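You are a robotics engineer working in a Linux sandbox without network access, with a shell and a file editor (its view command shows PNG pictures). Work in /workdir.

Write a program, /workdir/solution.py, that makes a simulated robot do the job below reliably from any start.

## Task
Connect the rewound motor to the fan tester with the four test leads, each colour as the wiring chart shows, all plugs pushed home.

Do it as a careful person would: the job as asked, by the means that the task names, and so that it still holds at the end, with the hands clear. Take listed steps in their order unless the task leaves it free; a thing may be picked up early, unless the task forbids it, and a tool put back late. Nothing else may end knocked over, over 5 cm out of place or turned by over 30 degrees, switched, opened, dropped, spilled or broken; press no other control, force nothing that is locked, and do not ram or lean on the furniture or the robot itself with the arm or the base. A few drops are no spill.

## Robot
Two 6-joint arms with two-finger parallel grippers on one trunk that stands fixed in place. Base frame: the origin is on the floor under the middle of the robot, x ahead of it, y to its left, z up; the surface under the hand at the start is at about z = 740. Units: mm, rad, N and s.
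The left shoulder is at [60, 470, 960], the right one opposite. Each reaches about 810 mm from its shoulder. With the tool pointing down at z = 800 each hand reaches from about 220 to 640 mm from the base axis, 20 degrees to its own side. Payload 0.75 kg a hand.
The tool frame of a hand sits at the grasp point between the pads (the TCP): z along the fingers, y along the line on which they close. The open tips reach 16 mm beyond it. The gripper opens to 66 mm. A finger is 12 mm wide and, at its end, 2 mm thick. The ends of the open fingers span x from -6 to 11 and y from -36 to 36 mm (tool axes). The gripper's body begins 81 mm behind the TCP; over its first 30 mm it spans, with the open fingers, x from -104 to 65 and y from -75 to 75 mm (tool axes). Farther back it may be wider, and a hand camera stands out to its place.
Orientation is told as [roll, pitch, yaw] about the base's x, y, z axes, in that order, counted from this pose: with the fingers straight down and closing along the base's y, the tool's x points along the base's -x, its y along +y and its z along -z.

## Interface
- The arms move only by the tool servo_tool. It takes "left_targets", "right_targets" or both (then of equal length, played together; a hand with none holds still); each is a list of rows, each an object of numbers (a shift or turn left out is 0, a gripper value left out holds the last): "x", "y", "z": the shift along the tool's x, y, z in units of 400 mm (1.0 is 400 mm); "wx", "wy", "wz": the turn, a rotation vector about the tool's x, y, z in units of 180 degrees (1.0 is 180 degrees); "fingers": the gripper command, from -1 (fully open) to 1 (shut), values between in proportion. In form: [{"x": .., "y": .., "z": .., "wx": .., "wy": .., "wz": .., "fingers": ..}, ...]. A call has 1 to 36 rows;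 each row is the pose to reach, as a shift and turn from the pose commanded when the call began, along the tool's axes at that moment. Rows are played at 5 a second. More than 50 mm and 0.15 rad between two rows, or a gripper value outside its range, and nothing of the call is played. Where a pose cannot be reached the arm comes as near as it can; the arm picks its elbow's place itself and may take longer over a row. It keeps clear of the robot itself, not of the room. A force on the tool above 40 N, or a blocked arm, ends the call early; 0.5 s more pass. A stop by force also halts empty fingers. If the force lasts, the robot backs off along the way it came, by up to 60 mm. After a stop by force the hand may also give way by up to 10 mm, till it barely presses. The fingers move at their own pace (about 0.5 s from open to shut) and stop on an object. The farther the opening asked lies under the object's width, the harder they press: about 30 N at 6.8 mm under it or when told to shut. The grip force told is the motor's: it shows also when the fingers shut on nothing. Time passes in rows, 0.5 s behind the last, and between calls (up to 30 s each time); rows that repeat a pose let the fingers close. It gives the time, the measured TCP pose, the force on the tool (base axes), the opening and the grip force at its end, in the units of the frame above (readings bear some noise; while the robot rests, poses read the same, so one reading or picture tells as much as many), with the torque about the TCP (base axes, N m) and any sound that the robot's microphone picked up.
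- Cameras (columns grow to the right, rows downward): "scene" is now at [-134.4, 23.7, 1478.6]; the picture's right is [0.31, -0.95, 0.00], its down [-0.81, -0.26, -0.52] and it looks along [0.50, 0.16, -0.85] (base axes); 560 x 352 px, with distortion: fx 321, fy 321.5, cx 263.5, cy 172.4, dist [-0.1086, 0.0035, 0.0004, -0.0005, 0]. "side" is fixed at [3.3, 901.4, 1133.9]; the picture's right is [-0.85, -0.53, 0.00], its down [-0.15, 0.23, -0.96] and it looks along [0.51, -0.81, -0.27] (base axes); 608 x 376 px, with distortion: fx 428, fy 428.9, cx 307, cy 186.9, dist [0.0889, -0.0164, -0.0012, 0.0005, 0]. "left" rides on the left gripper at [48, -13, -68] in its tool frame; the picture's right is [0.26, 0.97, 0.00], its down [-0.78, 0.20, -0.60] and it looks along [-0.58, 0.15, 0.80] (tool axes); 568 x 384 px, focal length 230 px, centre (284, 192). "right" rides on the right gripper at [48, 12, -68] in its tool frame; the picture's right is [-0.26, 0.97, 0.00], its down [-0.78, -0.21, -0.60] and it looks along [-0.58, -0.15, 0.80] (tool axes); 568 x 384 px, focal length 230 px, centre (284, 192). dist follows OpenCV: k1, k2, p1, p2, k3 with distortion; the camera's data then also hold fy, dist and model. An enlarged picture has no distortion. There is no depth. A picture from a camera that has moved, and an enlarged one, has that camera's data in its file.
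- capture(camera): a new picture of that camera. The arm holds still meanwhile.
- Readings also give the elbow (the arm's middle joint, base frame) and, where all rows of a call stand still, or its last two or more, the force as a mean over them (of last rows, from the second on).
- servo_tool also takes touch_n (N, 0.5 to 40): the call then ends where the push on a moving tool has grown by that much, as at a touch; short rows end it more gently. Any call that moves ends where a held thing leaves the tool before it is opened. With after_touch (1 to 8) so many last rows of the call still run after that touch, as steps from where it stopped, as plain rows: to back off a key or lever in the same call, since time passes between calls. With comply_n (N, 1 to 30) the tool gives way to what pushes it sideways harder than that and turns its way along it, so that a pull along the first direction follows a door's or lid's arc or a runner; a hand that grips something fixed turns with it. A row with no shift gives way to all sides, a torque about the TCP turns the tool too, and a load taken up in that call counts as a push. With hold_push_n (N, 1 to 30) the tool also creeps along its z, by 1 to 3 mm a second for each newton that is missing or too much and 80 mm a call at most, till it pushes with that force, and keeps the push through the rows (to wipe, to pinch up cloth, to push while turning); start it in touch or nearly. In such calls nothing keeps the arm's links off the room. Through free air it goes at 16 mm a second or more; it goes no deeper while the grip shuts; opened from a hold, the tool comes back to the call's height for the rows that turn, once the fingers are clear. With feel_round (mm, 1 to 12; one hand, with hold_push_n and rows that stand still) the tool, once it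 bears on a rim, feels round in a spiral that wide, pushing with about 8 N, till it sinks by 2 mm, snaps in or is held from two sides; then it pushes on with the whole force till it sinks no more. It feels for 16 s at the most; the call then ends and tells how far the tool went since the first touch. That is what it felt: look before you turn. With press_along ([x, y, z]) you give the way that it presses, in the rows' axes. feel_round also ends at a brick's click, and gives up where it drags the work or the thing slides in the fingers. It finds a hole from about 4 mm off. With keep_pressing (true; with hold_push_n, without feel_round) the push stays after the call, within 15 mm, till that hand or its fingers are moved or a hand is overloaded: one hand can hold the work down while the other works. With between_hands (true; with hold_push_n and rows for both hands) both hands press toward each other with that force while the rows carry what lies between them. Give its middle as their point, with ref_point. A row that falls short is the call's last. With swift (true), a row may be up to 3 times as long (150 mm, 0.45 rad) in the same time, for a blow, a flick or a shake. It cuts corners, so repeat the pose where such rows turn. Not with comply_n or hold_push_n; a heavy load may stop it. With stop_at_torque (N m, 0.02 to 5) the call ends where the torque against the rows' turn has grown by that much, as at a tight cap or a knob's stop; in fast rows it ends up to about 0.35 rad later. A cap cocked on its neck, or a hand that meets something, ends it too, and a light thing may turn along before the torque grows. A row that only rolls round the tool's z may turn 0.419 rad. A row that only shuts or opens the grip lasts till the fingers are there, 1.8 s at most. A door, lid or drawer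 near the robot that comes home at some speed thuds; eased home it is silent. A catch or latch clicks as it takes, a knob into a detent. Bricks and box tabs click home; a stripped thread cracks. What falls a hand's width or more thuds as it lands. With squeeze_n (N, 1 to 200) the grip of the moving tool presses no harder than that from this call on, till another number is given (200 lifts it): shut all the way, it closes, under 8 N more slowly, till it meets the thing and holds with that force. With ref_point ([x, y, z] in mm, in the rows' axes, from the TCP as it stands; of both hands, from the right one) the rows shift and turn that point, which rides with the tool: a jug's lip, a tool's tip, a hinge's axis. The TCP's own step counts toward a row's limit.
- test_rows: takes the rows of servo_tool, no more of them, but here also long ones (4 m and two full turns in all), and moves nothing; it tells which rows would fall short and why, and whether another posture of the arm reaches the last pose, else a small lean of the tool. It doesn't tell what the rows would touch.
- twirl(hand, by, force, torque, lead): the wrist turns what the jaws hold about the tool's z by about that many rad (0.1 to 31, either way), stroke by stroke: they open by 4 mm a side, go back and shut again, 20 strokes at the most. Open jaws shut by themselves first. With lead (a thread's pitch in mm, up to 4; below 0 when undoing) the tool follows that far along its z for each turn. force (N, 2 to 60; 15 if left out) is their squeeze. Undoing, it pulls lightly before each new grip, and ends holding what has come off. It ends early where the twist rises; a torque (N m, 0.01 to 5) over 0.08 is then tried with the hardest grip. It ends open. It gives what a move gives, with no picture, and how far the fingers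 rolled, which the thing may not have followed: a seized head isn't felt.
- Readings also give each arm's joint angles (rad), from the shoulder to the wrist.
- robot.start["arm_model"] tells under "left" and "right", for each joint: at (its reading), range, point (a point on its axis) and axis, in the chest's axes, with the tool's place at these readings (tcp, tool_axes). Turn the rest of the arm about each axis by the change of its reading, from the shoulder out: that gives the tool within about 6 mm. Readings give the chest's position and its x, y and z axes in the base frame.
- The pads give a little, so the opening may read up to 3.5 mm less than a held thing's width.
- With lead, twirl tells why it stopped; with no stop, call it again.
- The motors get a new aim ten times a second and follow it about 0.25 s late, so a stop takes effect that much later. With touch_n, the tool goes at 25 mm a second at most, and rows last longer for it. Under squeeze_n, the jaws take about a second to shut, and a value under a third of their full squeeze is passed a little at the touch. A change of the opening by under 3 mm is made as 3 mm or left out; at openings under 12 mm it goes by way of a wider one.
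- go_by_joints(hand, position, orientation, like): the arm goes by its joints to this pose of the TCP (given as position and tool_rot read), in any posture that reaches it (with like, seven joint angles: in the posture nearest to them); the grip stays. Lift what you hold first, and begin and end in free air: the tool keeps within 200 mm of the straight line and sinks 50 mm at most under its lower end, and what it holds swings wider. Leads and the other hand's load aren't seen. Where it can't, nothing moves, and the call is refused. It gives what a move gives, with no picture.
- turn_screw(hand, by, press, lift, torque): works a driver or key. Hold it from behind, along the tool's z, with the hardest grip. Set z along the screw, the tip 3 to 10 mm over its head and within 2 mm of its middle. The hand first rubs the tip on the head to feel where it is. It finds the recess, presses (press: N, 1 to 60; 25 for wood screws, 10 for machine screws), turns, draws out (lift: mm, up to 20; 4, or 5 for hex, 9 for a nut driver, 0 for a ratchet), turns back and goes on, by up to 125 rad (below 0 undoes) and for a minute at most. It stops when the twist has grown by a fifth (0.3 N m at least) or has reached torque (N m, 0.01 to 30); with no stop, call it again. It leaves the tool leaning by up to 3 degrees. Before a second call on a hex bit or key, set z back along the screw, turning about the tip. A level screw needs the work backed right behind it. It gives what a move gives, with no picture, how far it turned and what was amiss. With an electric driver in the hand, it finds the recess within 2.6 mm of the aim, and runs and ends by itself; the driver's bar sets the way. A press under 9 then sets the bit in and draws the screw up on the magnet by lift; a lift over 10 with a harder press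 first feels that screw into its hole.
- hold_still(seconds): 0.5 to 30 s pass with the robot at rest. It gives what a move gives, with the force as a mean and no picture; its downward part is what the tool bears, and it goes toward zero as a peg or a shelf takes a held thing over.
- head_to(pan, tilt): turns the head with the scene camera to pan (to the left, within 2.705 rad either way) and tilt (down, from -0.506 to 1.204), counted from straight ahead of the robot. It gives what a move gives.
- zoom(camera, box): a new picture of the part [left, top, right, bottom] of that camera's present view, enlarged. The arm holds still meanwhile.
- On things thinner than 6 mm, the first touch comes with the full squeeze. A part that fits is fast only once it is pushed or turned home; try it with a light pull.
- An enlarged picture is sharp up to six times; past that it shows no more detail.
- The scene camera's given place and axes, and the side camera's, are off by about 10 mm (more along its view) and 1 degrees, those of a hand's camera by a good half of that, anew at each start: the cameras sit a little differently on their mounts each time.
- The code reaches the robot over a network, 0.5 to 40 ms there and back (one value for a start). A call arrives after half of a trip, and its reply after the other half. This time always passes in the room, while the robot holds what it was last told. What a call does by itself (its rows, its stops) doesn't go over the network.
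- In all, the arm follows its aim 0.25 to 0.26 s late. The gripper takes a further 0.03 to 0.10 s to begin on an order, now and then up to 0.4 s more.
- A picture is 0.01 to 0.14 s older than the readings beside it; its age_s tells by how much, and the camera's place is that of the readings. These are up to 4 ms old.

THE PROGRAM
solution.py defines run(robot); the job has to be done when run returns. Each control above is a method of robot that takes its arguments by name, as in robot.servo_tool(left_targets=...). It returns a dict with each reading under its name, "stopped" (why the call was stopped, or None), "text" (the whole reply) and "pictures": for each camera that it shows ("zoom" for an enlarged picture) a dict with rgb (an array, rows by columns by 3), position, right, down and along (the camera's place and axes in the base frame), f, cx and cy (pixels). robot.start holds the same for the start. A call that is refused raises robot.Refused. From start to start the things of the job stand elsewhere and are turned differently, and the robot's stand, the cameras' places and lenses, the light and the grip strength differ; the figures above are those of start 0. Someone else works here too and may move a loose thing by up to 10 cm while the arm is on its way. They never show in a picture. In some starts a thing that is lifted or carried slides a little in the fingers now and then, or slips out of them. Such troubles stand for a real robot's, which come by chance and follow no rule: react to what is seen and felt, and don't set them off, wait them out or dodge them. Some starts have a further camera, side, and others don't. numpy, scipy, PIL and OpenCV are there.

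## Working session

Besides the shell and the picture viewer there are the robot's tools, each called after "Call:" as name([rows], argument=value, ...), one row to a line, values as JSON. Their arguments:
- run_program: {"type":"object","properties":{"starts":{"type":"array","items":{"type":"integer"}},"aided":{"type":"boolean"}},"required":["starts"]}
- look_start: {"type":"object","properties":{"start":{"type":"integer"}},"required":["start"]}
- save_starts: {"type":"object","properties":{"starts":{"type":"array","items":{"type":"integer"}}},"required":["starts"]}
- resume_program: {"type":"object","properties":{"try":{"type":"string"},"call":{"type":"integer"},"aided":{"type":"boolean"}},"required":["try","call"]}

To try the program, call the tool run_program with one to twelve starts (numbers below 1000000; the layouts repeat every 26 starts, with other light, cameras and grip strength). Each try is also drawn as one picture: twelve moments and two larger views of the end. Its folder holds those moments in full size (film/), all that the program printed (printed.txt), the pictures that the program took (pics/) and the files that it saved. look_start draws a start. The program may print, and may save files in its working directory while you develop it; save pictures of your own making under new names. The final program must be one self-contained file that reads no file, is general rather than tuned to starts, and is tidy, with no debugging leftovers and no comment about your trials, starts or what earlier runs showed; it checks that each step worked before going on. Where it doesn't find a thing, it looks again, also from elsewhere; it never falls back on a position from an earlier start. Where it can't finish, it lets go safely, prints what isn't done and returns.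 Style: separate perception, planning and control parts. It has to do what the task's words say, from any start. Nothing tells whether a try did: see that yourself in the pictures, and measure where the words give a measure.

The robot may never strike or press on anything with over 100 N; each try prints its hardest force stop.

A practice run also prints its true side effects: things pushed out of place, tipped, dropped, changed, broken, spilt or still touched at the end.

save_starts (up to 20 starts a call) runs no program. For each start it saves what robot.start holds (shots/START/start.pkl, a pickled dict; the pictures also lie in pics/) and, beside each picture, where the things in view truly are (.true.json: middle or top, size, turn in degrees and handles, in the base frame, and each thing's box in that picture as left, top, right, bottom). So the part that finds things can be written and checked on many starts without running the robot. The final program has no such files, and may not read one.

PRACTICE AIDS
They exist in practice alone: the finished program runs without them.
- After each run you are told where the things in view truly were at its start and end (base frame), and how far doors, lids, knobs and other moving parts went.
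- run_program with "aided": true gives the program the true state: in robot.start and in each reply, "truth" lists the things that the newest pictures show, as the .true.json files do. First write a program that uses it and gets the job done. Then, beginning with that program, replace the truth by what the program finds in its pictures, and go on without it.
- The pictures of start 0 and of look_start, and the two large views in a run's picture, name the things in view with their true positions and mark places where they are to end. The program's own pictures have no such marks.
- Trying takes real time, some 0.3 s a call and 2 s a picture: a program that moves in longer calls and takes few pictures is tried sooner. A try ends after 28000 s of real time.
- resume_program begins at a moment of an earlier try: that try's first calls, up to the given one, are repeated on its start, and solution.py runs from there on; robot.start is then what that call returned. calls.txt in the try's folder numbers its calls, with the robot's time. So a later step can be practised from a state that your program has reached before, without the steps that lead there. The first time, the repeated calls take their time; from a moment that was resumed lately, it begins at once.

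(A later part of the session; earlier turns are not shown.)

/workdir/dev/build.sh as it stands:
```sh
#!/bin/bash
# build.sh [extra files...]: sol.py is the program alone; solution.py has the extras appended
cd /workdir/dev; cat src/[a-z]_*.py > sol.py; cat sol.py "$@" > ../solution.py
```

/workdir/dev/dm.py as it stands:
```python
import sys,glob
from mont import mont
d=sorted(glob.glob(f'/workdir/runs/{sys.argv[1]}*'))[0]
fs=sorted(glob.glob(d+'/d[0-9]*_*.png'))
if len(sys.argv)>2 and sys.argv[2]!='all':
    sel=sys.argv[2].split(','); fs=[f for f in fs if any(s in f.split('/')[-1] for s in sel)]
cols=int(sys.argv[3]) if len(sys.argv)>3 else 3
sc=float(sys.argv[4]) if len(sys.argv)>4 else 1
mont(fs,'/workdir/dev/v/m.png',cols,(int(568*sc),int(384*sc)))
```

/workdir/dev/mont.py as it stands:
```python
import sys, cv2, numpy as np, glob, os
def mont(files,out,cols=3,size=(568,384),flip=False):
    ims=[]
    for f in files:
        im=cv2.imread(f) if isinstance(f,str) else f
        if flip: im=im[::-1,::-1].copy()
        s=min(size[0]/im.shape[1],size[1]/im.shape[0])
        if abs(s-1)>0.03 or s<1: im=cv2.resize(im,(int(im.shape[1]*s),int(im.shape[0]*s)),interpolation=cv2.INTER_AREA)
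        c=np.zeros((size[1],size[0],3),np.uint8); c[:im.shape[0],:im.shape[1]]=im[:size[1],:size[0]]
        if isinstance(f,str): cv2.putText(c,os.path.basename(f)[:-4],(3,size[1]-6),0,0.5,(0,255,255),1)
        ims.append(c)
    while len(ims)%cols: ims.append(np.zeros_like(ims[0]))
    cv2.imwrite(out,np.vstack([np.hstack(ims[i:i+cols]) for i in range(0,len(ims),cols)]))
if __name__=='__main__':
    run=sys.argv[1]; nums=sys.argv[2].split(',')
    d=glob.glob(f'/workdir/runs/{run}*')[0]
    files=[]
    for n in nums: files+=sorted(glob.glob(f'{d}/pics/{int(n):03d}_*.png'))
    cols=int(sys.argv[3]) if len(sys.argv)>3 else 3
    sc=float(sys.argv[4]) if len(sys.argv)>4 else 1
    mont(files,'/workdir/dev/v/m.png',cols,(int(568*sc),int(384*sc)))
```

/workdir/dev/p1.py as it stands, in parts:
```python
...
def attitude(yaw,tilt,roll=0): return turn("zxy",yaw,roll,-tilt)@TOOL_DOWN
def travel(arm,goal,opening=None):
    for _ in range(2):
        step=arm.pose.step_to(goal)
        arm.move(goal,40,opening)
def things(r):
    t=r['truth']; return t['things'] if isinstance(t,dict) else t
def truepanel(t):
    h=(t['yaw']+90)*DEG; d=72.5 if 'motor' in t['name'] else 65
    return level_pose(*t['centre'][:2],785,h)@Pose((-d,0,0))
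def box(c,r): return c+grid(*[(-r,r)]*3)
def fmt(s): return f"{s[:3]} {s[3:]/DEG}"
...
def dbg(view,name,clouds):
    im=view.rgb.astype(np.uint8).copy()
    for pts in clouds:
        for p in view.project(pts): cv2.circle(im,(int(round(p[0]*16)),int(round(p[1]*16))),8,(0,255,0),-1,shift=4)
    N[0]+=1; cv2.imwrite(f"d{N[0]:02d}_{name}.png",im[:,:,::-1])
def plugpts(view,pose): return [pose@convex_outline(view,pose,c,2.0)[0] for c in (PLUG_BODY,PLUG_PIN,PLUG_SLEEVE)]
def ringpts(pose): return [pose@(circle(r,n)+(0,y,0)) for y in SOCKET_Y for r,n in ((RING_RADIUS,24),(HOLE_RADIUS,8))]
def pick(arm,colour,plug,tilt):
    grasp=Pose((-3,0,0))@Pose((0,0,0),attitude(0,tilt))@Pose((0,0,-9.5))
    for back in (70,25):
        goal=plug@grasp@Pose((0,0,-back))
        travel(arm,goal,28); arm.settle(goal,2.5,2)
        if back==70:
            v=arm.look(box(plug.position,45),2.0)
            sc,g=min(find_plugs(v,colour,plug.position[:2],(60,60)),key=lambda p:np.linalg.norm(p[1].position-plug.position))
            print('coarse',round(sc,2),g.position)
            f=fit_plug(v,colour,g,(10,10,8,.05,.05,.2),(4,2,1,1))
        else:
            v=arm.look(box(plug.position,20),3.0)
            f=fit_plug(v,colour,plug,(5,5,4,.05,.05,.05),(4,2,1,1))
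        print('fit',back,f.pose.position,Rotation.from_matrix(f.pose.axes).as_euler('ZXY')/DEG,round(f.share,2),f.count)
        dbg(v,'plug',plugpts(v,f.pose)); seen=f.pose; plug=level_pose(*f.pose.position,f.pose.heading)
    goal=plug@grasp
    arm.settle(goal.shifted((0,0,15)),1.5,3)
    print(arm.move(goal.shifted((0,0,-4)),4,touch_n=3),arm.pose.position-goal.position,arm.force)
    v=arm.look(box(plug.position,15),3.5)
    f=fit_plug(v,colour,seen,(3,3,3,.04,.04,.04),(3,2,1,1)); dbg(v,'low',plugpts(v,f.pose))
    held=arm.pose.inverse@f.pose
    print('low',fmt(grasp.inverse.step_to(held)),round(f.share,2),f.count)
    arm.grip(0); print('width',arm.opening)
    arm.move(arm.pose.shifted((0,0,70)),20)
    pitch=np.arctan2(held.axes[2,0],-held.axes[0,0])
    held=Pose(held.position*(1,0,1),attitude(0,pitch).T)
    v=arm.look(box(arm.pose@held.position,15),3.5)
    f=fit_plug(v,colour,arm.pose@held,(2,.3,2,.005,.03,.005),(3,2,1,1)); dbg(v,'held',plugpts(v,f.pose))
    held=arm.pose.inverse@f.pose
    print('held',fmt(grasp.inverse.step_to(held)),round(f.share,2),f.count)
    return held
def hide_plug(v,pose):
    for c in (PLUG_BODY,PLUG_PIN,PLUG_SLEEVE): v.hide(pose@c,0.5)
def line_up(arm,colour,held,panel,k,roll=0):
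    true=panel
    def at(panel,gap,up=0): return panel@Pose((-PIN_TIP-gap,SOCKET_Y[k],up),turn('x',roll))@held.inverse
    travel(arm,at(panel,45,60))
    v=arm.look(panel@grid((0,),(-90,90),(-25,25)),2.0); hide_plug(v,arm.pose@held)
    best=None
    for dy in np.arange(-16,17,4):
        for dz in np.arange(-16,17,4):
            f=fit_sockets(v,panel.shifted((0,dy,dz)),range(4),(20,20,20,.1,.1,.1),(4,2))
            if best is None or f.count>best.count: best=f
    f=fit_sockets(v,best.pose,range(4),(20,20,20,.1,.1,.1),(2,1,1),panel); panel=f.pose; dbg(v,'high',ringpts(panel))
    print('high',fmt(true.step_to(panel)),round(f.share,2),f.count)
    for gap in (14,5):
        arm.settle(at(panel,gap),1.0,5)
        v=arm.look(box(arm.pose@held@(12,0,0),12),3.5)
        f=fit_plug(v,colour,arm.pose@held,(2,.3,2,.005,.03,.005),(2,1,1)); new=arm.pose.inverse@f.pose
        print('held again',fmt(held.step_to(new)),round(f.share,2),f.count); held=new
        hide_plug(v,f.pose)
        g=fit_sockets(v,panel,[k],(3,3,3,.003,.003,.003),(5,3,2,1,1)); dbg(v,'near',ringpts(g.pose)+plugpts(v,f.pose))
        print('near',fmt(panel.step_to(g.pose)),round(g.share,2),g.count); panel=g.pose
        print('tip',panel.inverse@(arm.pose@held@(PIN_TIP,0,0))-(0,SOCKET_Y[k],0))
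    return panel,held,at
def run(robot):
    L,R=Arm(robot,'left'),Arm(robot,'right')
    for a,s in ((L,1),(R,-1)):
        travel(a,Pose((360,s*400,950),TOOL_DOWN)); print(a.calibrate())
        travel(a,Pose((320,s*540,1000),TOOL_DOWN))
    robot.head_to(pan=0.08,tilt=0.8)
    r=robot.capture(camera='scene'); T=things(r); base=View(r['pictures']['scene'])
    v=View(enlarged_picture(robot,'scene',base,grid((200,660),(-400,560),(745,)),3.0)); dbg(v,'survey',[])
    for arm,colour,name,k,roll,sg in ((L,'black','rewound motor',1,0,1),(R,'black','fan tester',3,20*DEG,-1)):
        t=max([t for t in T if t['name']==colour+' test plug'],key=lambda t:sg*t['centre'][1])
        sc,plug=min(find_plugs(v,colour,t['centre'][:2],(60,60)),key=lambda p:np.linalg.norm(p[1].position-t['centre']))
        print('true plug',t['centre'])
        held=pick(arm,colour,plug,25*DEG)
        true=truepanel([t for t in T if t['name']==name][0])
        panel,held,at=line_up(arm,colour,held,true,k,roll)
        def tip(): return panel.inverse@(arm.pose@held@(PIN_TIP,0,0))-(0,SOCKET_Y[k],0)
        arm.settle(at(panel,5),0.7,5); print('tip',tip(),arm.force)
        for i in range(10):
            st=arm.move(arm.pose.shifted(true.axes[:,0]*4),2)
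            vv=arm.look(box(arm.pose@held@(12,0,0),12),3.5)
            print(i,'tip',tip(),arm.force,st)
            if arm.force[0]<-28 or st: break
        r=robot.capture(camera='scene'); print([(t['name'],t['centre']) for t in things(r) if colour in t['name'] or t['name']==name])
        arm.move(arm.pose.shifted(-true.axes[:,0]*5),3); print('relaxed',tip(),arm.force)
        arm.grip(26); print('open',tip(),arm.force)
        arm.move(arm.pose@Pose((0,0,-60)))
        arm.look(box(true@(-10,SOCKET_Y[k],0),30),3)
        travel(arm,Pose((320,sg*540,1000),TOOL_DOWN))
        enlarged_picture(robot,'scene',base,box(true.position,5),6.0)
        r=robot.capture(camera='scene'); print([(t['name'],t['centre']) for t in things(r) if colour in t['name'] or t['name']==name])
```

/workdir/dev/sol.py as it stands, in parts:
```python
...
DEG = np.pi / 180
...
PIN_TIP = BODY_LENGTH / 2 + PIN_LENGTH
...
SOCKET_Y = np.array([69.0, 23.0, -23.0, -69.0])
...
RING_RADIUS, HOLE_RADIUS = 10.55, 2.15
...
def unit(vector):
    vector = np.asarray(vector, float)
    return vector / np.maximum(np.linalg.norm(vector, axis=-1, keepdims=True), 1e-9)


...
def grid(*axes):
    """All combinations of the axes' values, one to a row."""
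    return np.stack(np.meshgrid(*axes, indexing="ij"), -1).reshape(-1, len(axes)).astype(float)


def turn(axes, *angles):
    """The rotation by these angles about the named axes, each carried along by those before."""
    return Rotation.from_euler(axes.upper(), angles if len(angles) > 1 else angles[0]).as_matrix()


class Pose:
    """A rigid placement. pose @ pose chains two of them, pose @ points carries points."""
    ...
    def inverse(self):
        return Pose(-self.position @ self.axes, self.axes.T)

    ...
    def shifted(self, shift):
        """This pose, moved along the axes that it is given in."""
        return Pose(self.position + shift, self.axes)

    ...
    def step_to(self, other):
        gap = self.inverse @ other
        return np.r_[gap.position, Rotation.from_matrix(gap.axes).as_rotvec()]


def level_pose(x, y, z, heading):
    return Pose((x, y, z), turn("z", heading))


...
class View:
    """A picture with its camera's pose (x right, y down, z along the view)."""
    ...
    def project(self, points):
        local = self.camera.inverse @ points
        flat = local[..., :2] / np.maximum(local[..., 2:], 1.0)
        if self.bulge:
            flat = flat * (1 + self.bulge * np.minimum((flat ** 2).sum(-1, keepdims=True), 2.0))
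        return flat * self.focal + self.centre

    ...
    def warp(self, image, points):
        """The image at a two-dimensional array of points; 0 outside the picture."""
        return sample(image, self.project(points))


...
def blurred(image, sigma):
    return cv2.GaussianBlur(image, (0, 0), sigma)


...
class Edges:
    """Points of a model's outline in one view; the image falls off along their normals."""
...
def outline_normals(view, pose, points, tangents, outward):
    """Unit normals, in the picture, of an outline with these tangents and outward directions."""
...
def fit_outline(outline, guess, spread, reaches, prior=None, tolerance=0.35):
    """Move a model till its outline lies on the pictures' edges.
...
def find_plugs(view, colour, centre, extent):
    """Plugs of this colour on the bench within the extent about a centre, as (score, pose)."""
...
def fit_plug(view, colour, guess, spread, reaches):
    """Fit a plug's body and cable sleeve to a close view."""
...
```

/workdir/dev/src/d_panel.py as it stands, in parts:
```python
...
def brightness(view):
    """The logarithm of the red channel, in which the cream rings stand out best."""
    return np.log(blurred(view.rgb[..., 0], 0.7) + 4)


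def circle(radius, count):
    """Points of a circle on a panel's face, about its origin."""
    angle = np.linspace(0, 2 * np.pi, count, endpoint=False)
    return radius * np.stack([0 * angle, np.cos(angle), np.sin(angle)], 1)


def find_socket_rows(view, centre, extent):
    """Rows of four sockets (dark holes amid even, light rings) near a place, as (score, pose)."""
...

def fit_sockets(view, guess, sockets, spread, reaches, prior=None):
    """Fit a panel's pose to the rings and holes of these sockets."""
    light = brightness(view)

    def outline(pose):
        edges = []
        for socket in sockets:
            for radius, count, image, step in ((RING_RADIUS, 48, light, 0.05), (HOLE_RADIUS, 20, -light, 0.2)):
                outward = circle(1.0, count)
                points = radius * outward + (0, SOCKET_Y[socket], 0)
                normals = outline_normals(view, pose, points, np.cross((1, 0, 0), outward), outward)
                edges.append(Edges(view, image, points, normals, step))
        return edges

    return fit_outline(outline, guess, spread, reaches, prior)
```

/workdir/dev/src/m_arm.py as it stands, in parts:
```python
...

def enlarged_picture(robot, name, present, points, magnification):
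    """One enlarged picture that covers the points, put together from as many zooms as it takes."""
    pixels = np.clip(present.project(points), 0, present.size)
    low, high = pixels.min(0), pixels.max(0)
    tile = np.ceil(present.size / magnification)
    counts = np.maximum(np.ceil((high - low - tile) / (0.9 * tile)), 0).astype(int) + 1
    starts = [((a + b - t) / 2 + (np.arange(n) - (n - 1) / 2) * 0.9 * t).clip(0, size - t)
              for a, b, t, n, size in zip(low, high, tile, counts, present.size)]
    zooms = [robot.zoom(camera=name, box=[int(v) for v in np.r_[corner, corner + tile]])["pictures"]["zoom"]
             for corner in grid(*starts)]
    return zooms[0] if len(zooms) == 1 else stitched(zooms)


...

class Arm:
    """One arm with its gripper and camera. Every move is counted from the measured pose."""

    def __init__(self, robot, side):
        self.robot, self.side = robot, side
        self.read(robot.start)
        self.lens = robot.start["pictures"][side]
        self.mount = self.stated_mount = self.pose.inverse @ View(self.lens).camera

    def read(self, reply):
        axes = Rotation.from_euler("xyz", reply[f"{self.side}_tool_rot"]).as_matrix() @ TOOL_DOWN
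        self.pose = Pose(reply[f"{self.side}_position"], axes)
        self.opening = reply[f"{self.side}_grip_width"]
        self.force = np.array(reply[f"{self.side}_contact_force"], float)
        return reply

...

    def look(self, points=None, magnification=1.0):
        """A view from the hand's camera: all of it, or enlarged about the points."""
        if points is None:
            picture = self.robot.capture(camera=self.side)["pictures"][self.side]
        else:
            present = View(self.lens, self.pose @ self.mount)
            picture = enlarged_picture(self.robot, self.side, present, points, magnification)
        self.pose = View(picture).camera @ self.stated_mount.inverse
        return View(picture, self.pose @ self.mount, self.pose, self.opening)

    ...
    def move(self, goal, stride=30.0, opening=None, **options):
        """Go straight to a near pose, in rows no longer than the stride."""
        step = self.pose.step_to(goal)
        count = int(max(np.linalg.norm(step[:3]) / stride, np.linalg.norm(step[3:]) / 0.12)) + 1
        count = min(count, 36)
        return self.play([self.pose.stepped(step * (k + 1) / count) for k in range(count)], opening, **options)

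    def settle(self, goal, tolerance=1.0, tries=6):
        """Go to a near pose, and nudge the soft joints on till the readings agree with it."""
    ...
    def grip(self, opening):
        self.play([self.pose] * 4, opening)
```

View /workdir/dev/v/m.png

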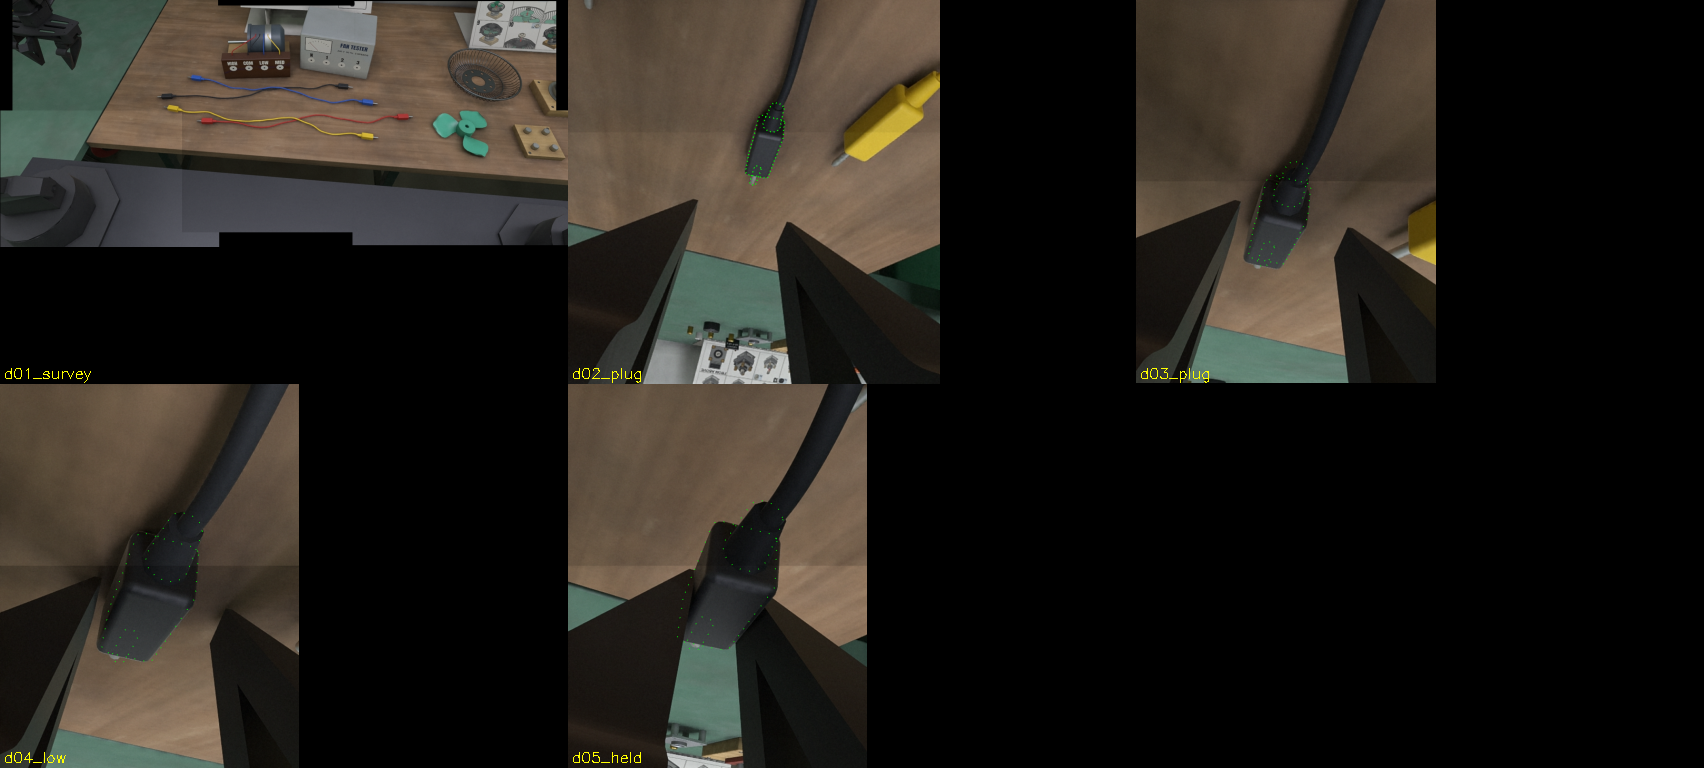

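```bash
cd /workdir/dev; python3 - <<'EOF'
s=open('src/m_arm.py').read()
a=s.index('def enlarged_picture'); b=s.index('class Arm:')
s=s[:a]+'''def zoom_on(robot, name, present, points):
    """An enlarged picture of the part of a camera's present view that holds the points."""
    pixels = np.clip(present.project(points), 0, present.size)
    low, high = pixels.min(0), pixels.max(0)
    extent = present.size * np.clip(((high - low) / present.size).max(), 1 / 6, 1.0)
    corner = np.clip((low + high - extent) / 2, 0, present.size - extent)
    return robot.zoom(camera=name, box=[int(v) for v in np.r_[corner, corner + extent]])["pictures"]["zoom"]


'''+s[b:]
s=s.replace("def look(self, points=None, magnification=1.0):","def look(self, points=None):")
s=s.replace('''            present = View(self.lens, self.pose @ self.mount)
            picture = enlarged_picture(self.robot, self.side, present, points, magnification)
''','''            picture = zoom_on(self.robot, self.side, View(self.lens, self.pose @ self.mount), points)
''')
open('src/m_arm.py','w').write(s)
import re
s=open('p1.py').read()
s=re.sub(r"(arm\.look\(.*?\)),[0-9.]+\)",r"\1)",s)
s=s.replace("T=things(r);","T=things(r)+things(robot.start);")
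s=s.replace("    v=View(enlarged_picture(robot,'scene',base,grid((200,660),(-400,560),(745,)),3.0)); dbg(v,'survey',[])\n","")
s=s.replace("        sc,plug=min(find_plugs(v,colour,t[","        v=View(zoom_on(robot,'scene',base,box(np.array(t['centre']),90)))\n        sc,plug=min(find_plugs(v,colour,t[")
s=s.replace("enlarged_picture(robot,'scene',base,box(true.position,5),6.0)","zoom_on(robot,'scene',base,box(true.position,5))")
a=s.index("    goal=plug@grasp\n"); b=s.index("    arm.grip(0)")
s=s[:a]+'''    goal=plug@grasp
    arm.settle(goal.shifted((0,0,10)),1.5,3)
    for i in range(3):
        print(arm.move(goal.shifted((0,0,-1)),4),arm.pose.position-goal.position,arm.force)
        v=arm.look(box(plug.position,15))
        f=fit_plug(v,colour,seen,(3,3,3,.04,.04,.04),(3,2,1,1)); dbg(v,'low',plugpts(v,f.pose))
        held=arm.pose.inverse@f.pose; seen=f.pose; plug=level_pose(*f.pose.position,f.pose.heading); goal=plug@grasp
        e=grasp.inverse.step_to(held)
        print('low',fmt(e),round(f.share,2),f.count)
        if abs(e[0])<2.5 and abs(e[1])<2.5 and e[2]>-1.5: break
'''+s[b:]
open('p1.py','w').write(s)
EOF
./build.sh p1.py; grep -n "arm.look" p1.py
```

```text
30:            v=arm.look(box(plug.position,45))
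35:            v=arm.look(box(plug.position,20))
43:        v=arm.look(box(plug.position,15))
53:    v=arm.look(box(arm.pose@held.position,15))
64:    v=arm.look(panel@grid((0,),(-90,90),(-25,25))); hide_plug(v,arm.pose@held)
74:        v=arm.look(box(arm.pose@held@(12,0,0)),3.5)
101:            vv=arm.look(box(arm.pose@held@(12,0,0)),3.5)
108:        arm.look(box(true@(-10,SOCKET_Y[k],0)),3)
```

Call:
run_program(starts=[3], aided=true)

```text
start 3: the program crashed; ended at 36 s after 39 calls; force stops 1, the hardest at 43 N; side effects: tl black lead a is still touched; picture: runs/009_start3/film.png
truly, at the start (base frame, mm): yellow test lead middle [371.0, 111.0, 743.0]; yellow test plug middle [388.0, 383.0, 746.0], turned -9.0 degrees; yellow test plug middle [345.0, -158.0, 746.0], turned -178.0 degrees; black test lead middle [468.0, 157.0, 743.0]; black test plug middle [428.0, 415.0, 746.0], turned 126.0 degrees; black test plug middle [509.0, -99.0, 746.0], turned -35.0 degrees; red test lead middle [382.0, 8.0, 743.0]; red test plug middle [356.0, 277.0, 746.0], turned -100.0 degrees; red test plug middle [415.0, -260.0, 746.0], turned -32.0 degrees; blue test lead middle [476.0, 91.0, 743.0]; blue test plug middle [503.0, 350.0, 746.0], turned -77.0 degrees; blue test plug middle [456.0, -167.0, 746.0], turned -121.0 degrees; rewound motor middle [596.0, 171.0, 805.0], turned -83.0 degrees; fan tester middle [624.0, -74.0, 815.0], turned -98.0 degrees
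truly, at the end (base frame, mm): yellow test lead middle [371.0, 111.0, 743.0]; yellow test plug middle [388.0, 383.0, 746.0], turned -3.0 degrees; yellow test plug middle [345.0, -158.0, 746.0], turned -177.0 degrees; black test lead middle [432.0, 99.0, 756.0]; black test plug middle [475.0, 178.0, 793.0], turned 140.0 degrees; black test plug middle [509.0, -93.0, 746.0], turned -153.0 degrees; red test lead middle [382.0, 8.0, 743.0]; red test plug middle [356.0, 277.0, 746.0], turned -100.0 degrees; red test plug middle [415.0, -260.0, 746.0], turned -32.0 degrees; blue test lead middle [477.0, 91.0, 743.0]; blue test plug middle [503.0, 350.0, 746.0], turned -2.0 degrees; blue test plug middle [456.0, -167.0, 746.0], turned -159.0 degrees; rewound motor middle [596.0, 171.0, 805.0], turned -83.0 degrees; knurled thumb screw middle [342.0, -572.0, 757.0], turned -90.0 degrees; knurled thumb screw middle [388.0, -572.0, 757.0], turned -90.0 degrees; cabin fan rotor middle [387.0, -424.0, 754.0], turned -50.0 degrees
0.9852941176470589
0.9264705882352942
true plug [428.0, 415.0, 746.0]
coarse 1.13 [419.5 403.5 746.5]
fit 70 [415.1 412.  732.2] [102.1   1.1   1.3] 0.67 82
fit 25 [414.5 417.6 735. ] [104.5   0.9   0.1] 0.57 73
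None [-1.   0.5  8.7] [-13.5   0.7  28.9]
low [ 0.9 -2.2 -6.3] [ 0.9  0.1 -1. ] 0.56 71
stopped in row 2 (left hand): the force on the tool passed its limit at 43 N (the readings are from after the stop); the commanded pose is now the measured one [-2.1 -0.8  6.7] [ 1.1 -2.   5.8]
low [ 0.8 -2.3 -6.2] [ 0.9  0.3 -1.5] 0.6 75
None [-1.5 -0.6  5.9] [-2.6 -2.7 18.7]
low [ 0.7 -1.9 -5.7] [ 0.7  0.7 -0.4] 0.65 82
width 12.0
held [-1.7  0.4 -3.9] [-0.   1.8 -0.1] 0.96 54
high [-4.8  1.6  6.3] [-0.5  3.4  1.3] 0.37 85
Traceback (most recent call last):
  File "solution.py", line 653, in run
    panel,held,at=line_up(arm,colour,held,true,k,roll)
                  ~~~~~~~^^^^^^^^^^^^^^^^^^^^^^^^^^^^^
  File "solution.py", line 631, in line_up
    v=arm.look(box(arm.pose@held@(12,0,0)),3.5)
               ~~~^^^^^^^^^^^^^^^^^^^^^^^^
TypeError: box() missing 1 required positional argument: 'r'
```

```bash
cd /workdir/dev; python3 dm.py 009 d02,d03,d06,d07 2 1.5
```

```text
(no output)
```

View /workdir/dev/v/m.png

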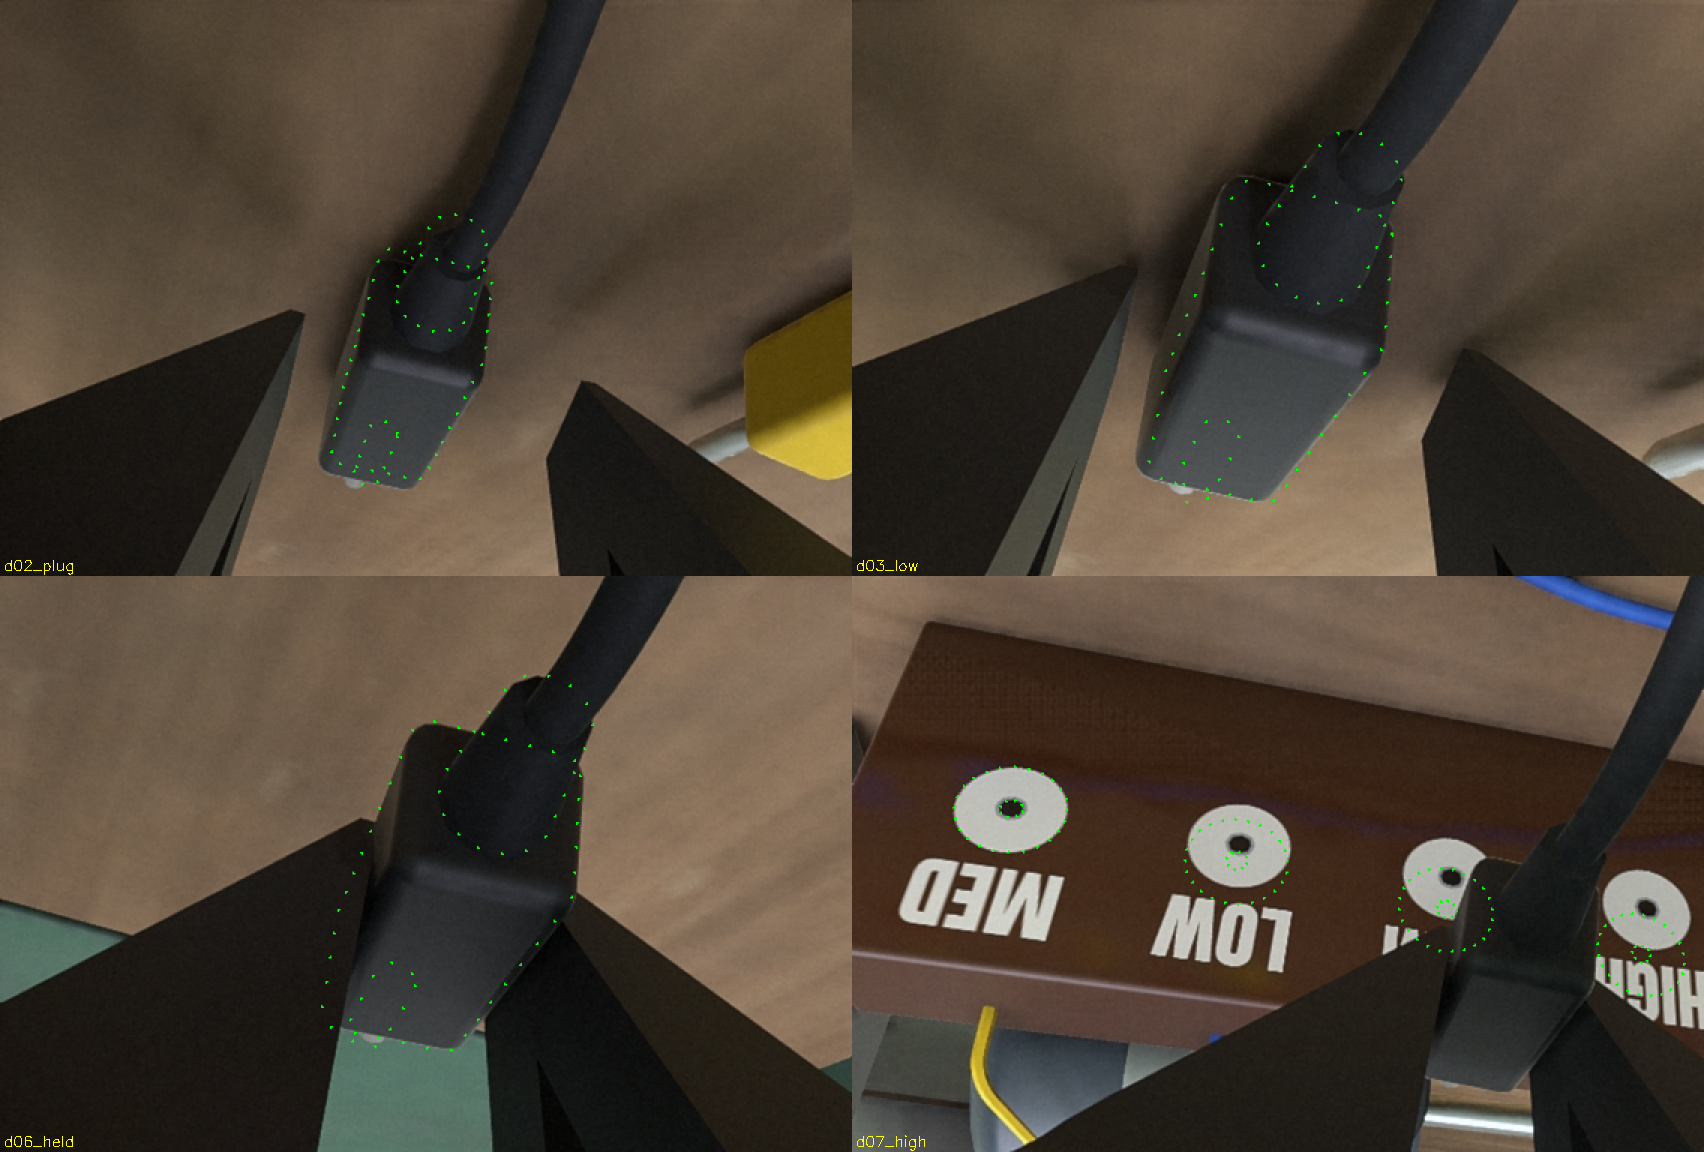

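```bash
cd /workdir/dev; python3 - <<'EOF'
s=open('src/d_panel.py').read()
a=s.index('def fit_sockets')
s=s[:a]+'''def face_points(ys, zs):
    """Points of a panel's face as the rows and columns of a picture taken from the front."""
    return grid((0,), ys[::-1], zs[::-1]).reshape(len(ys), len(zs), 3).transpose(1, 0, 2)


def face_pattern(view, pose, margin):
    """The print about the sockets, 1 mm a pixel and freed of shading, and where it can be seen."""
    points = pose @ face_points(np.arange(-95.0 - margin, 96 + margin), np.arange(-15.0 - margin, 33 + margin))
    seen = (view.warp(view.clear, points) > 0.9).astype(np.float32)
    light = np.sqrt(view.warp(view.rgb[..., 0], points)) * seen
    fine, coarse = (blurred(light, sigma) / (blurred(seen, sigma) + 1e-3) for sigma in (1.2, 5.0))
    return (fine - coarse) * seen, seen


def match_face(view, pattern, guess, reach=30):
    """Where a known panel's print shows near a guess: (correlation, pose)."""
    sight, best = guess.position - view.camera.position, (0.0, guess)
    for depth, roll in grid(np.arange(-0.15, 0.16, 0.03), np.arange(-12, 13, 2) * DEG):
        pose = guess.shifted(depth * sight) @ Pose(axes=turn("x", roll))
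        image, seen = face_pattern(view, pose, reach)
        product, shown, power = (cv2.matchTemplate(first, second, cv2.TM_CCORR) for first, second in (
            (image, pattern), (seen, pattern ** 2), (image ** 2, np.ones_like(pattern))))
        scores = product / np.sqrt(np.maximum(shown, 0.5 * (pattern ** 2).sum()) * np.maximum(power, 1.0))
        row, column = np.unravel_index(scores.argmax(), scores.shape)
        if scores.max() > best[0]:
            best = (scores.max(), pose @ Pose((0, reach - column, reach - row)))
    return best


def fit_sockets(views, guess, spread, reaches, prior=None):
    """Fit a panel's pose to its rings and holes, in views taken from one camera pose."""
    lights = [brightness(view) for view in views]

    def outline(pose):
        edges = []
        for radius, count, sign, step in ((RING_RADIUS, 48, 1, 0.05), (HOLE_RADIUS, 20, -1, 0.2)):
            outward = circle(1.0, count)
            for y, (view, light) in itertools.product(SOCKET_Y, zip(views, lights)):
                points = radius * outward + (0, y, 0)
                normals = outline_normals(view, pose, points, np.cross((1, 0, 0), outward), outward)
                edges.append(Edges(view, sign * light, points, normals, step))
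        return edges

    return fit_outline(outline, guess, spread, reaches, prior)
'''
open('src/d_panel.py','w').write(s)

s=open('src/c_plug.py').read()
s+='''

def triangulated(sightings):
    """The place that best suits several (camera position, place): each is sure only across its ray."""
    weights = [np.eye(3) - 0.95 * np.outer(*[unit(place - camera)] * 2) for camera, place in sightings]
    return np.linalg.solve(sum(weights), sum(w @ place for w, (_, place) in zip(weights, sightings)))
'''
open('src/c_plug.py','w').write(s)

s=open('p1.py').read()
a=s.index('def pick('); b=s.index('def hide_plug')
s=s[:a]+'''def pick(arm,colour,plug,tilt):
    grasp=Pose((-4,0,0))@Pose((0,0,0),attitude(0,tilt))@Pose((0,0,-12.5))
    S=[]
    for up in (70,28,0):
        goal=(plug@grasp).shifted((0,0,up))
        if up==70: travel(arm,goal,28)
        elif up: arm.settle(goal,2,3)
        else:
            arm.settle(goal.shifted((0,0,12)),1.5,3)
            print(arm.move(goal.shifted((0,0,-8)),4,touch_n=4),arm.pose.position-goal.position,arm.force)
        if up==70:
            v=arm.look(box(plug.position,45))
            sc,plug=min(find_plugs(v,colour,plug.position[:2],(60,60)),key=lambda p:np.linalg.norm(p[1].position-plug.position))
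            print('coarse',round(sc,2),plug.position)
        v=arm.look(box(plug.position,20))
        f=fit_plug(v,colour,plug,(10,10,8,.05,.05,.2) if up==70 else (4,4,3,.05,.05,.05),(4,2,1,1))
        S.append((v.camera.position,f.pose.position)); p=triangulated(S)
        print('fit',up,f.pose.position,Rotation.from_matrix(f.pose.axes).as_euler('ZXY')/DEG,round(f.share,2),f.count,'tri',p)
        dbg(v,'plug',plugpts(v,f.pose)); seen=Pose(p,f.pose.axes); plug=level_pose(*p,f.pose.heading)
    held=arm.pose.inverse@seen
    print('low',fmt(grasp.inverse.step_to(held)))
    arm.grip(0); print('width',arm.opening)
    arm.move(arm.pose.shifted((0,0,70)),20)
    pitch=np.arctan2(held.axes[2,0],-held.axes[0,0])
    held=Pose(held.position*(1,0,1),attitude(0,pitch).T)
    v=arm.look(box(arm.pose@held.position,15))
    f=fit_plug(v,colour,arm.pose@held,(2,.3,2,.005,.03,.005),(3,2,1,1)); dbg(v,'held',plugpts(v,f.pose))
    held=arm.pose.inverse@f.pose
    print('held',fmt(grasp.inverse.step_to(held)),round(f.share,2),f.count)
    return held
'''+s[b:]
a=s.index('def line_up('); b=s.index('def run(')
s=s[:a]+'''def line_up(arm,colour,held,panel,pattern,true,k,roll=0):
    def at(panel,gap,up=0): return panel@Pose((-PIN_TIP-gap,SOCKET_Y[k],up),turn('x',roll))@held.inverse
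    travel(arm,at(panel,35,95))
    v=arm.look(panel@grid((0,),(-110,110),(-35,45))); hide_plug(v,arm.pose@held)
    sc,g=match_face(v,pattern,panel)
    f=fit_sockets([v],g,(20,20,20,.1,.1,.1),(3,2,1,1),panel); panel=f.pose; dbg(v,'high',ringpts(panel))
    print('high',round(sc,2),fmt(true.step_to(panel)),round(f.share,2),f.count)
    for gap in (14,5):
        arm.settle(at(panel,gap),1.0,5)
        w=arm.look(panel@grid((0,),(-85,85),(-15,15)))
        v=arm.look(box(arm.pose@held@(5,0,0),14))
        f=fit_plug(v,colour,arm.pose@held,(2,.3,2,.005,.03,.005),(2,1,1)); new=arm.pose.inverse@f.pose
        print('held again',fmt(held.step_to(new)),round(f.share,2),f.count); held=new
        hide_plug(v,f.pose); hide_plug(w,f.pose)
        g=fit_sockets([v,w],panel,(3,3,3,.01,.01,.01),(5,3,2,1,1)); dbg(v,'near',ringpts(g.pose)+plugpts(v,f.pose)); dbg(w,'wide',ringpts(g.pose))
        print('near',fmt(panel.step_to(g.pose)),round(g.share,2),g.count); panel=g.pose
        print('tip',panel.inverse@(arm.pose@held@(PIN_TIP,0,0))-(0,SOCKET_Y[k],0))
    return panel,held,at
'''+s[b:]
s=s.replace("        panel,held,at=line_up(arm,colour,held,true,k,roll)\n","        panel,held,at=line_up(arm,colour,held,sp,pattern,true,k,roll)\n")
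s=s.replace("        held=pick(arm,colour,plug,25*DEG)\n        true=truepanel([t for t in T if t['name']==name][0])\n","""        true=truepanel([t for t in T if t['name']==name][0])
        v=View(zoom_on(robot,'scene',base,true@grid((-20,20),(-120,120),(-30,45))))
        sp=fit_sockets([v],find_socket_rows(v,true.position[:2],(60,130))[0][1],(3,3,.3,.003,.003,.05),(2,1,1)).pose
        pattern=face_pattern(v,sp,0)[0]
        held=pick(arm,colour,plug,25*DEG)
""")
s=s.replace("arm.look(box(arm.pose@held@(12,0,0)),3.5)","arm.look(box(arm.pose@held@(5,0,0),14))").replace("arm.look(box(true@(-10,SOCKET_Y[k],0)),3)","arm.look(box(true@(-10,SOCKET_Y[k],0),30))")
open('p1.py','w').write(s)
EOF
./build.sh p1.py
```

```text
(no output)
```

Call:
run_program(starts=[3], aided=true)

```text
start 3: the program crashed; ended at 62 s after 82 calls; force stops 0; side effects: none; picture: runs/010_start3/film.png
truly, at the start (base frame, mm): yellow test lead middle [371.0, 111.0, 743.0]; yellow test plug middle [388.0, 383.0, 746.0], turned -9.0 degrees; yellow test plug middle [345.0, -158.0, 746.0], turned -178.0 degrees; black test lead middle [468.0, 157.0, 743.0]; black test plug middle [428.0, 415.0, 746.0], turned 126.0 degrees; black test plug middle [509.0, -99.0, 746.0], turned -35.0 degrees; red test lead middle [382.0, 8.0, 743.0]; red test plug middle [356.0, 277.0, 746.0], turned -100.0 degrees; red test plug middle [415.0, -260.0, 746.0], turned -32.0 degrees; blue test lead middle [476.0, 91.0, 743.0]; blue test plug middle [503.0, 350.0, 746.0], turned -77.0 degrees; blue test plug middle [456.0, -167.0, 746.0], turned -121.0 degrees; rewound motor middle [596.0, 171.0, 805.0], turned -83.0 degrees; fan tester middle [624.0, -74.0, 815.0], turned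 -98.0 degrees
truly, at the end (base frame, mm): yellow test lead middle [370.0, 111.0, 743.0]; yellow test plug middle [388.0, 383.0, 746.0], turned 35.0 degrees; yellow test plug middle [345.0, -158.0, 746.0], turned 177.0 degrees; black test lead middle [437.0, 110.0, 745.0]; black test plug middle [492.0, 173.0, 748.0], turned 178.0 degrees; black test plug middle [509.0, -92.0, 746.0], turned -66.0 degrees; red test lead middle [382.0, 8.0, 743.0]; red test plug middle [356.0, 277.0, 746.0], turned -99.0 degrees; red test plug middle [415.0, -260.0, 746.0], turned -29.0 degrees; blue test lead middle [476.0, 91.0, 743.0]; blue test plug middle [503.0, 350.0, 746.0], turned -93.0 degrees; blue test plug middle [456.0, -167.0, 746.0], turned -91.0 degrees; fan tester middle [624.0, -74.0, 815.0], turned -98.0 degrees; rewound motor middle [596.0, 171.0, 805.0], turned -83.0 degrees; cabin fan rotor middle [387.0, -424.0, 754.0], turned -50.0 degrees; wiring chart middle [821.0, 33.0, 928.0], turned -90.0 degrees
52941176470589
0.9264705882352942
true plug [428.0, 415.0, 746.0]
coarse 0.98 [420.5 404.  746.5]
fit 70 [417.8 410.  734.4] [102.5   3.1   0.3] 0.95 177 tri [417.8 410.  734.4]
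fit 28 [415.8 416.2 736.1] [102.3   1.    0.6] 0.69 95 tri [418.5 409.2 739.7]
stopped in row 5 (left hand): the force on the tool changed by as much as was asked; the commanded pose now lies on the row's line, as far along as the tool got [0.8 0.  2. ] [-0.9  0.   0.6]
fit 0 [416.1 416.  739.2] [102.3  -0.2   2.9] 0.81 94 tri [418.8 409.1 741.4]
low [ 0.9  0.8 -0.2] [-0.1  3.2  0.4]
width 12.0
held [ 2.5 -0.2  0. ] [ 0.   2.9 -0. ] 0.64 25
high 0.75 [-7.3 -1.8  2.4] [-4.7  3.7  2.5] 0.83 227
held again [ 0.1 -0.  -0. ] [ 0.  -0.2  0. ] 0.51 21
near [-0.3  1.8 -2.7] [0. 0. 0.] 0.07 9
tip [-14.1  -1.9   1.5]
held again [ 0.1 -0.  -0. ] [-0. -0.  0.] 0.61 25
near [-0.1 -0.1 -1.2] [ 0.1 -0.  -0. ] 0.12 17
tip [-5.   0.4  1.1]
tip [-6.1  0.6 -1.7] [1.1 0.3 1.6]
0 tip [-6.2  2.  -2.7] [-4.5  5.3  2.2] None
1 tip [-2.7  3.1 -2.9] [-5.1  4.8  1.8] None
2 tip [ 1.1  0.8 -2.8] [-6.9  4.7  2. ] None
3 tip [ 5.   1.  -2.8] [-7.4  5.8  3.1] None
4 tip [ 5.2  0.6 -3.1] [-14.1   8.3   4.8] None
5 tip [ 5.2 -0.7 -5. ] [-17.1   9.7   6.4] None
6 tip [ 5.5 -1.4 -6.1] [-21.2  10.2   9. ] None
7 tip [ 5.6 -2.  -7. ] [-25.3  11.6  10.4] None
8 tip [ 5.9 -2.4 -9.4] [-26.8  13.1  10.4] None
9 tip [  6.4  -3.1 -11.5] [-30.4  14.8  10. ] None
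[('black test lead', [436.0, 101.0, 751.0]), ('black test plug', [495.0, 173.0, 774.0]), ('black test plug', [508.0, -92.0, 746.0]), ('rewound motor', [596.0, 171.0, 805.0])]
relaxed [  6.9  -3.2 -11.8] [-17.8   4.2   8.5]
open [25.8  3.9 -4.8] [-3.1  2.5  1. ]
[('black test lead', [437.0, 110.0, 745.0]), ('black test plug', [492.0, 173.0, 748.0]), ('black test plug', [509.0, -92.0, 746.0])]
true plug [509.0, -99.0, 746.0]
Traceback (most recent call last):
  File "solution.py", line 682, in run
    held=pick(arm,colour,plug,25*DEG)
  File "solution.py", line 628, in pick
    sc,plug=min(find_plugs(v,colour,plug.position[:2],(60,60)),key=lambda p:np.linalg.norm(p[1].position-plug.position))
            ~~~^^^^^^^^^^^^^^^^^^^^^^^^^^^^^^^^^^^^^^^^^^^^^^^^^^^^^^^^^^^^^^^^^^^^^^^^^^^^^^^^^^^^^^^^^^^^^^^^^^^^^^^^^
ValueError: min() iterable argument is empty
```

```bash
cd /workdir/dev; python3 dm.py 010 all 3 1; ls ../runs/010_start3/pics | grep png | tr '\n' ' '
```

```text
000_left.png 000_right.png 000_scene.png 000_side.png 003_left.png 009_right.png 013_scene.png 014_zoom.png 015_zoom.png 018_zoom.png 019_zoom.png 024_zoom.png 030_zoom.png 033_zoom.png 037_zoom.png 043_zoom.png 044_zoom.png 047_zoom.png 048_zoom.png 056_zoom.png 058_zoom.png 060_zoom.png 062_zoom.png 065_zoom.png 067_zoom.png 069_zoom.png 071_zoom.png 073_zoom.png 076_zoom.png 077_scene.png 081_zoom.png 085_zoom.png 086_scene.png 087_zoom.png 088_zoom.png 091_zoom.png 
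```

View /workdir/dev/v/m.png

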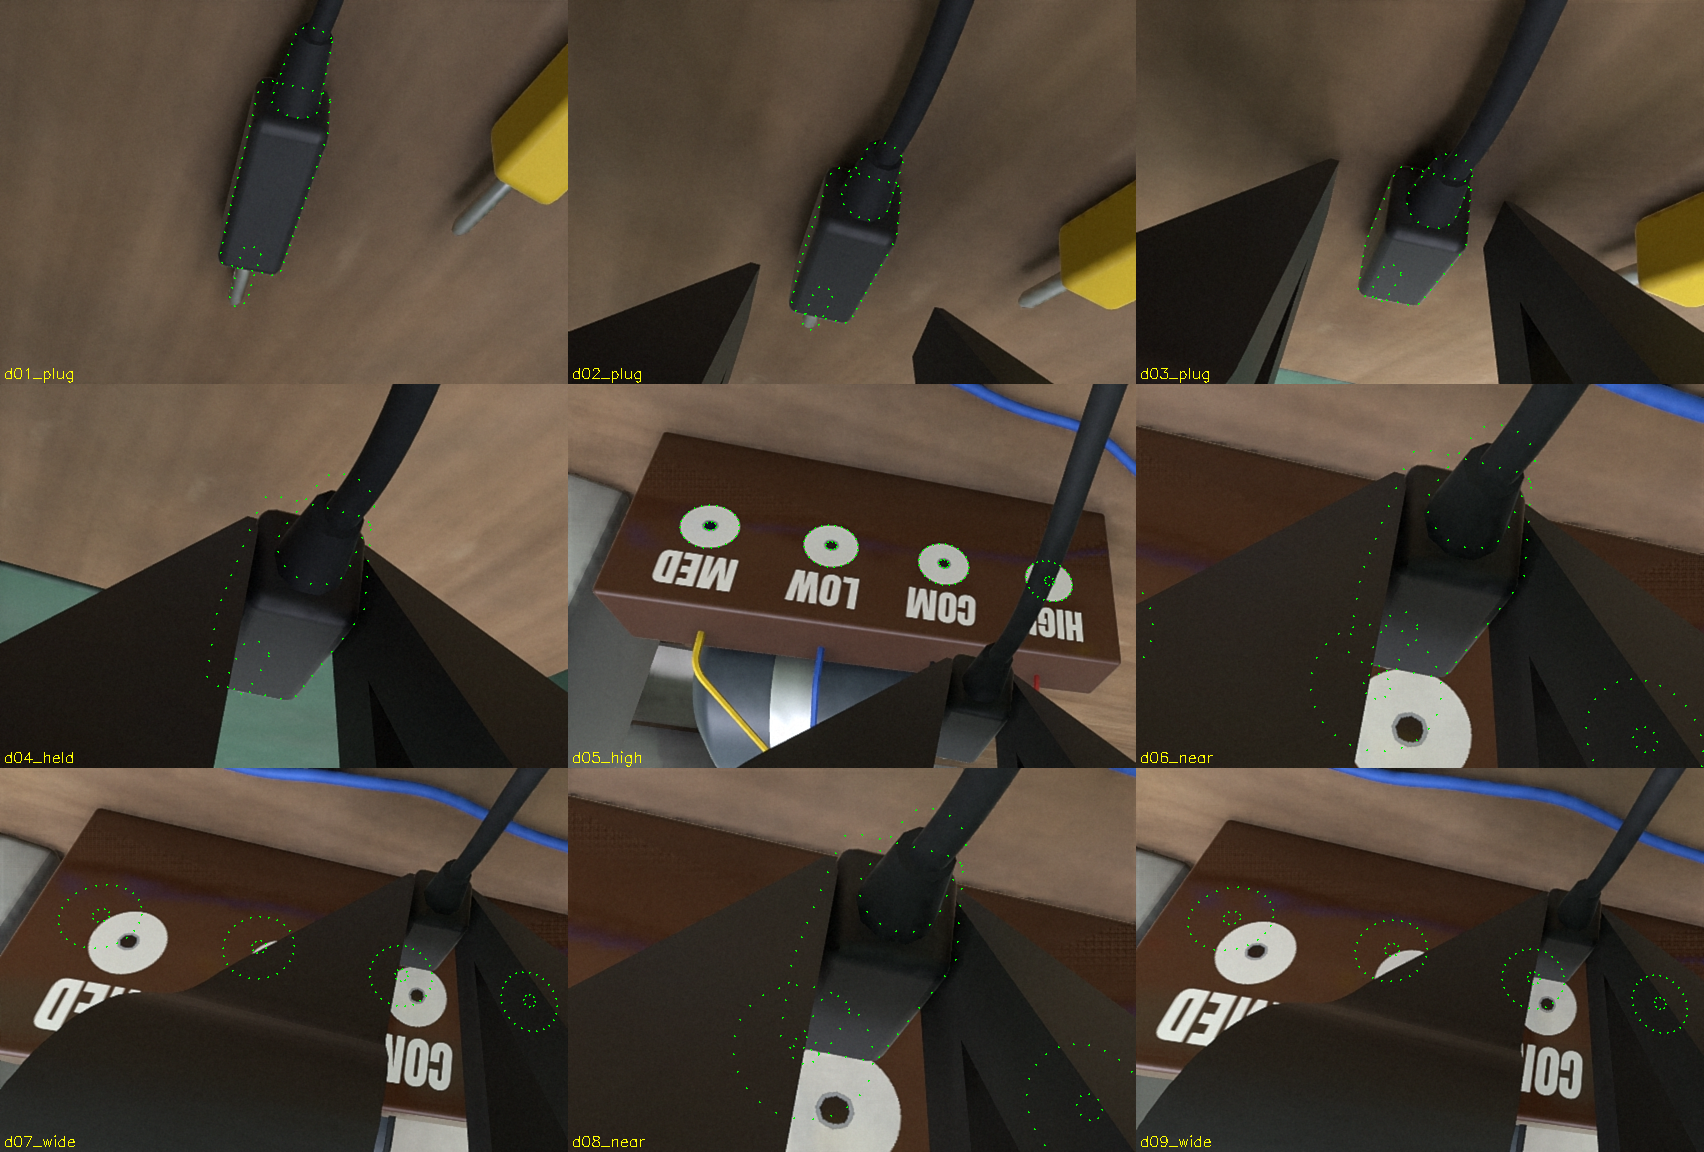

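```bash
cd /workdir/dev; python3 mont.py 010 62,73,81,87,91,18 3 1
```

```text
(no output)
```

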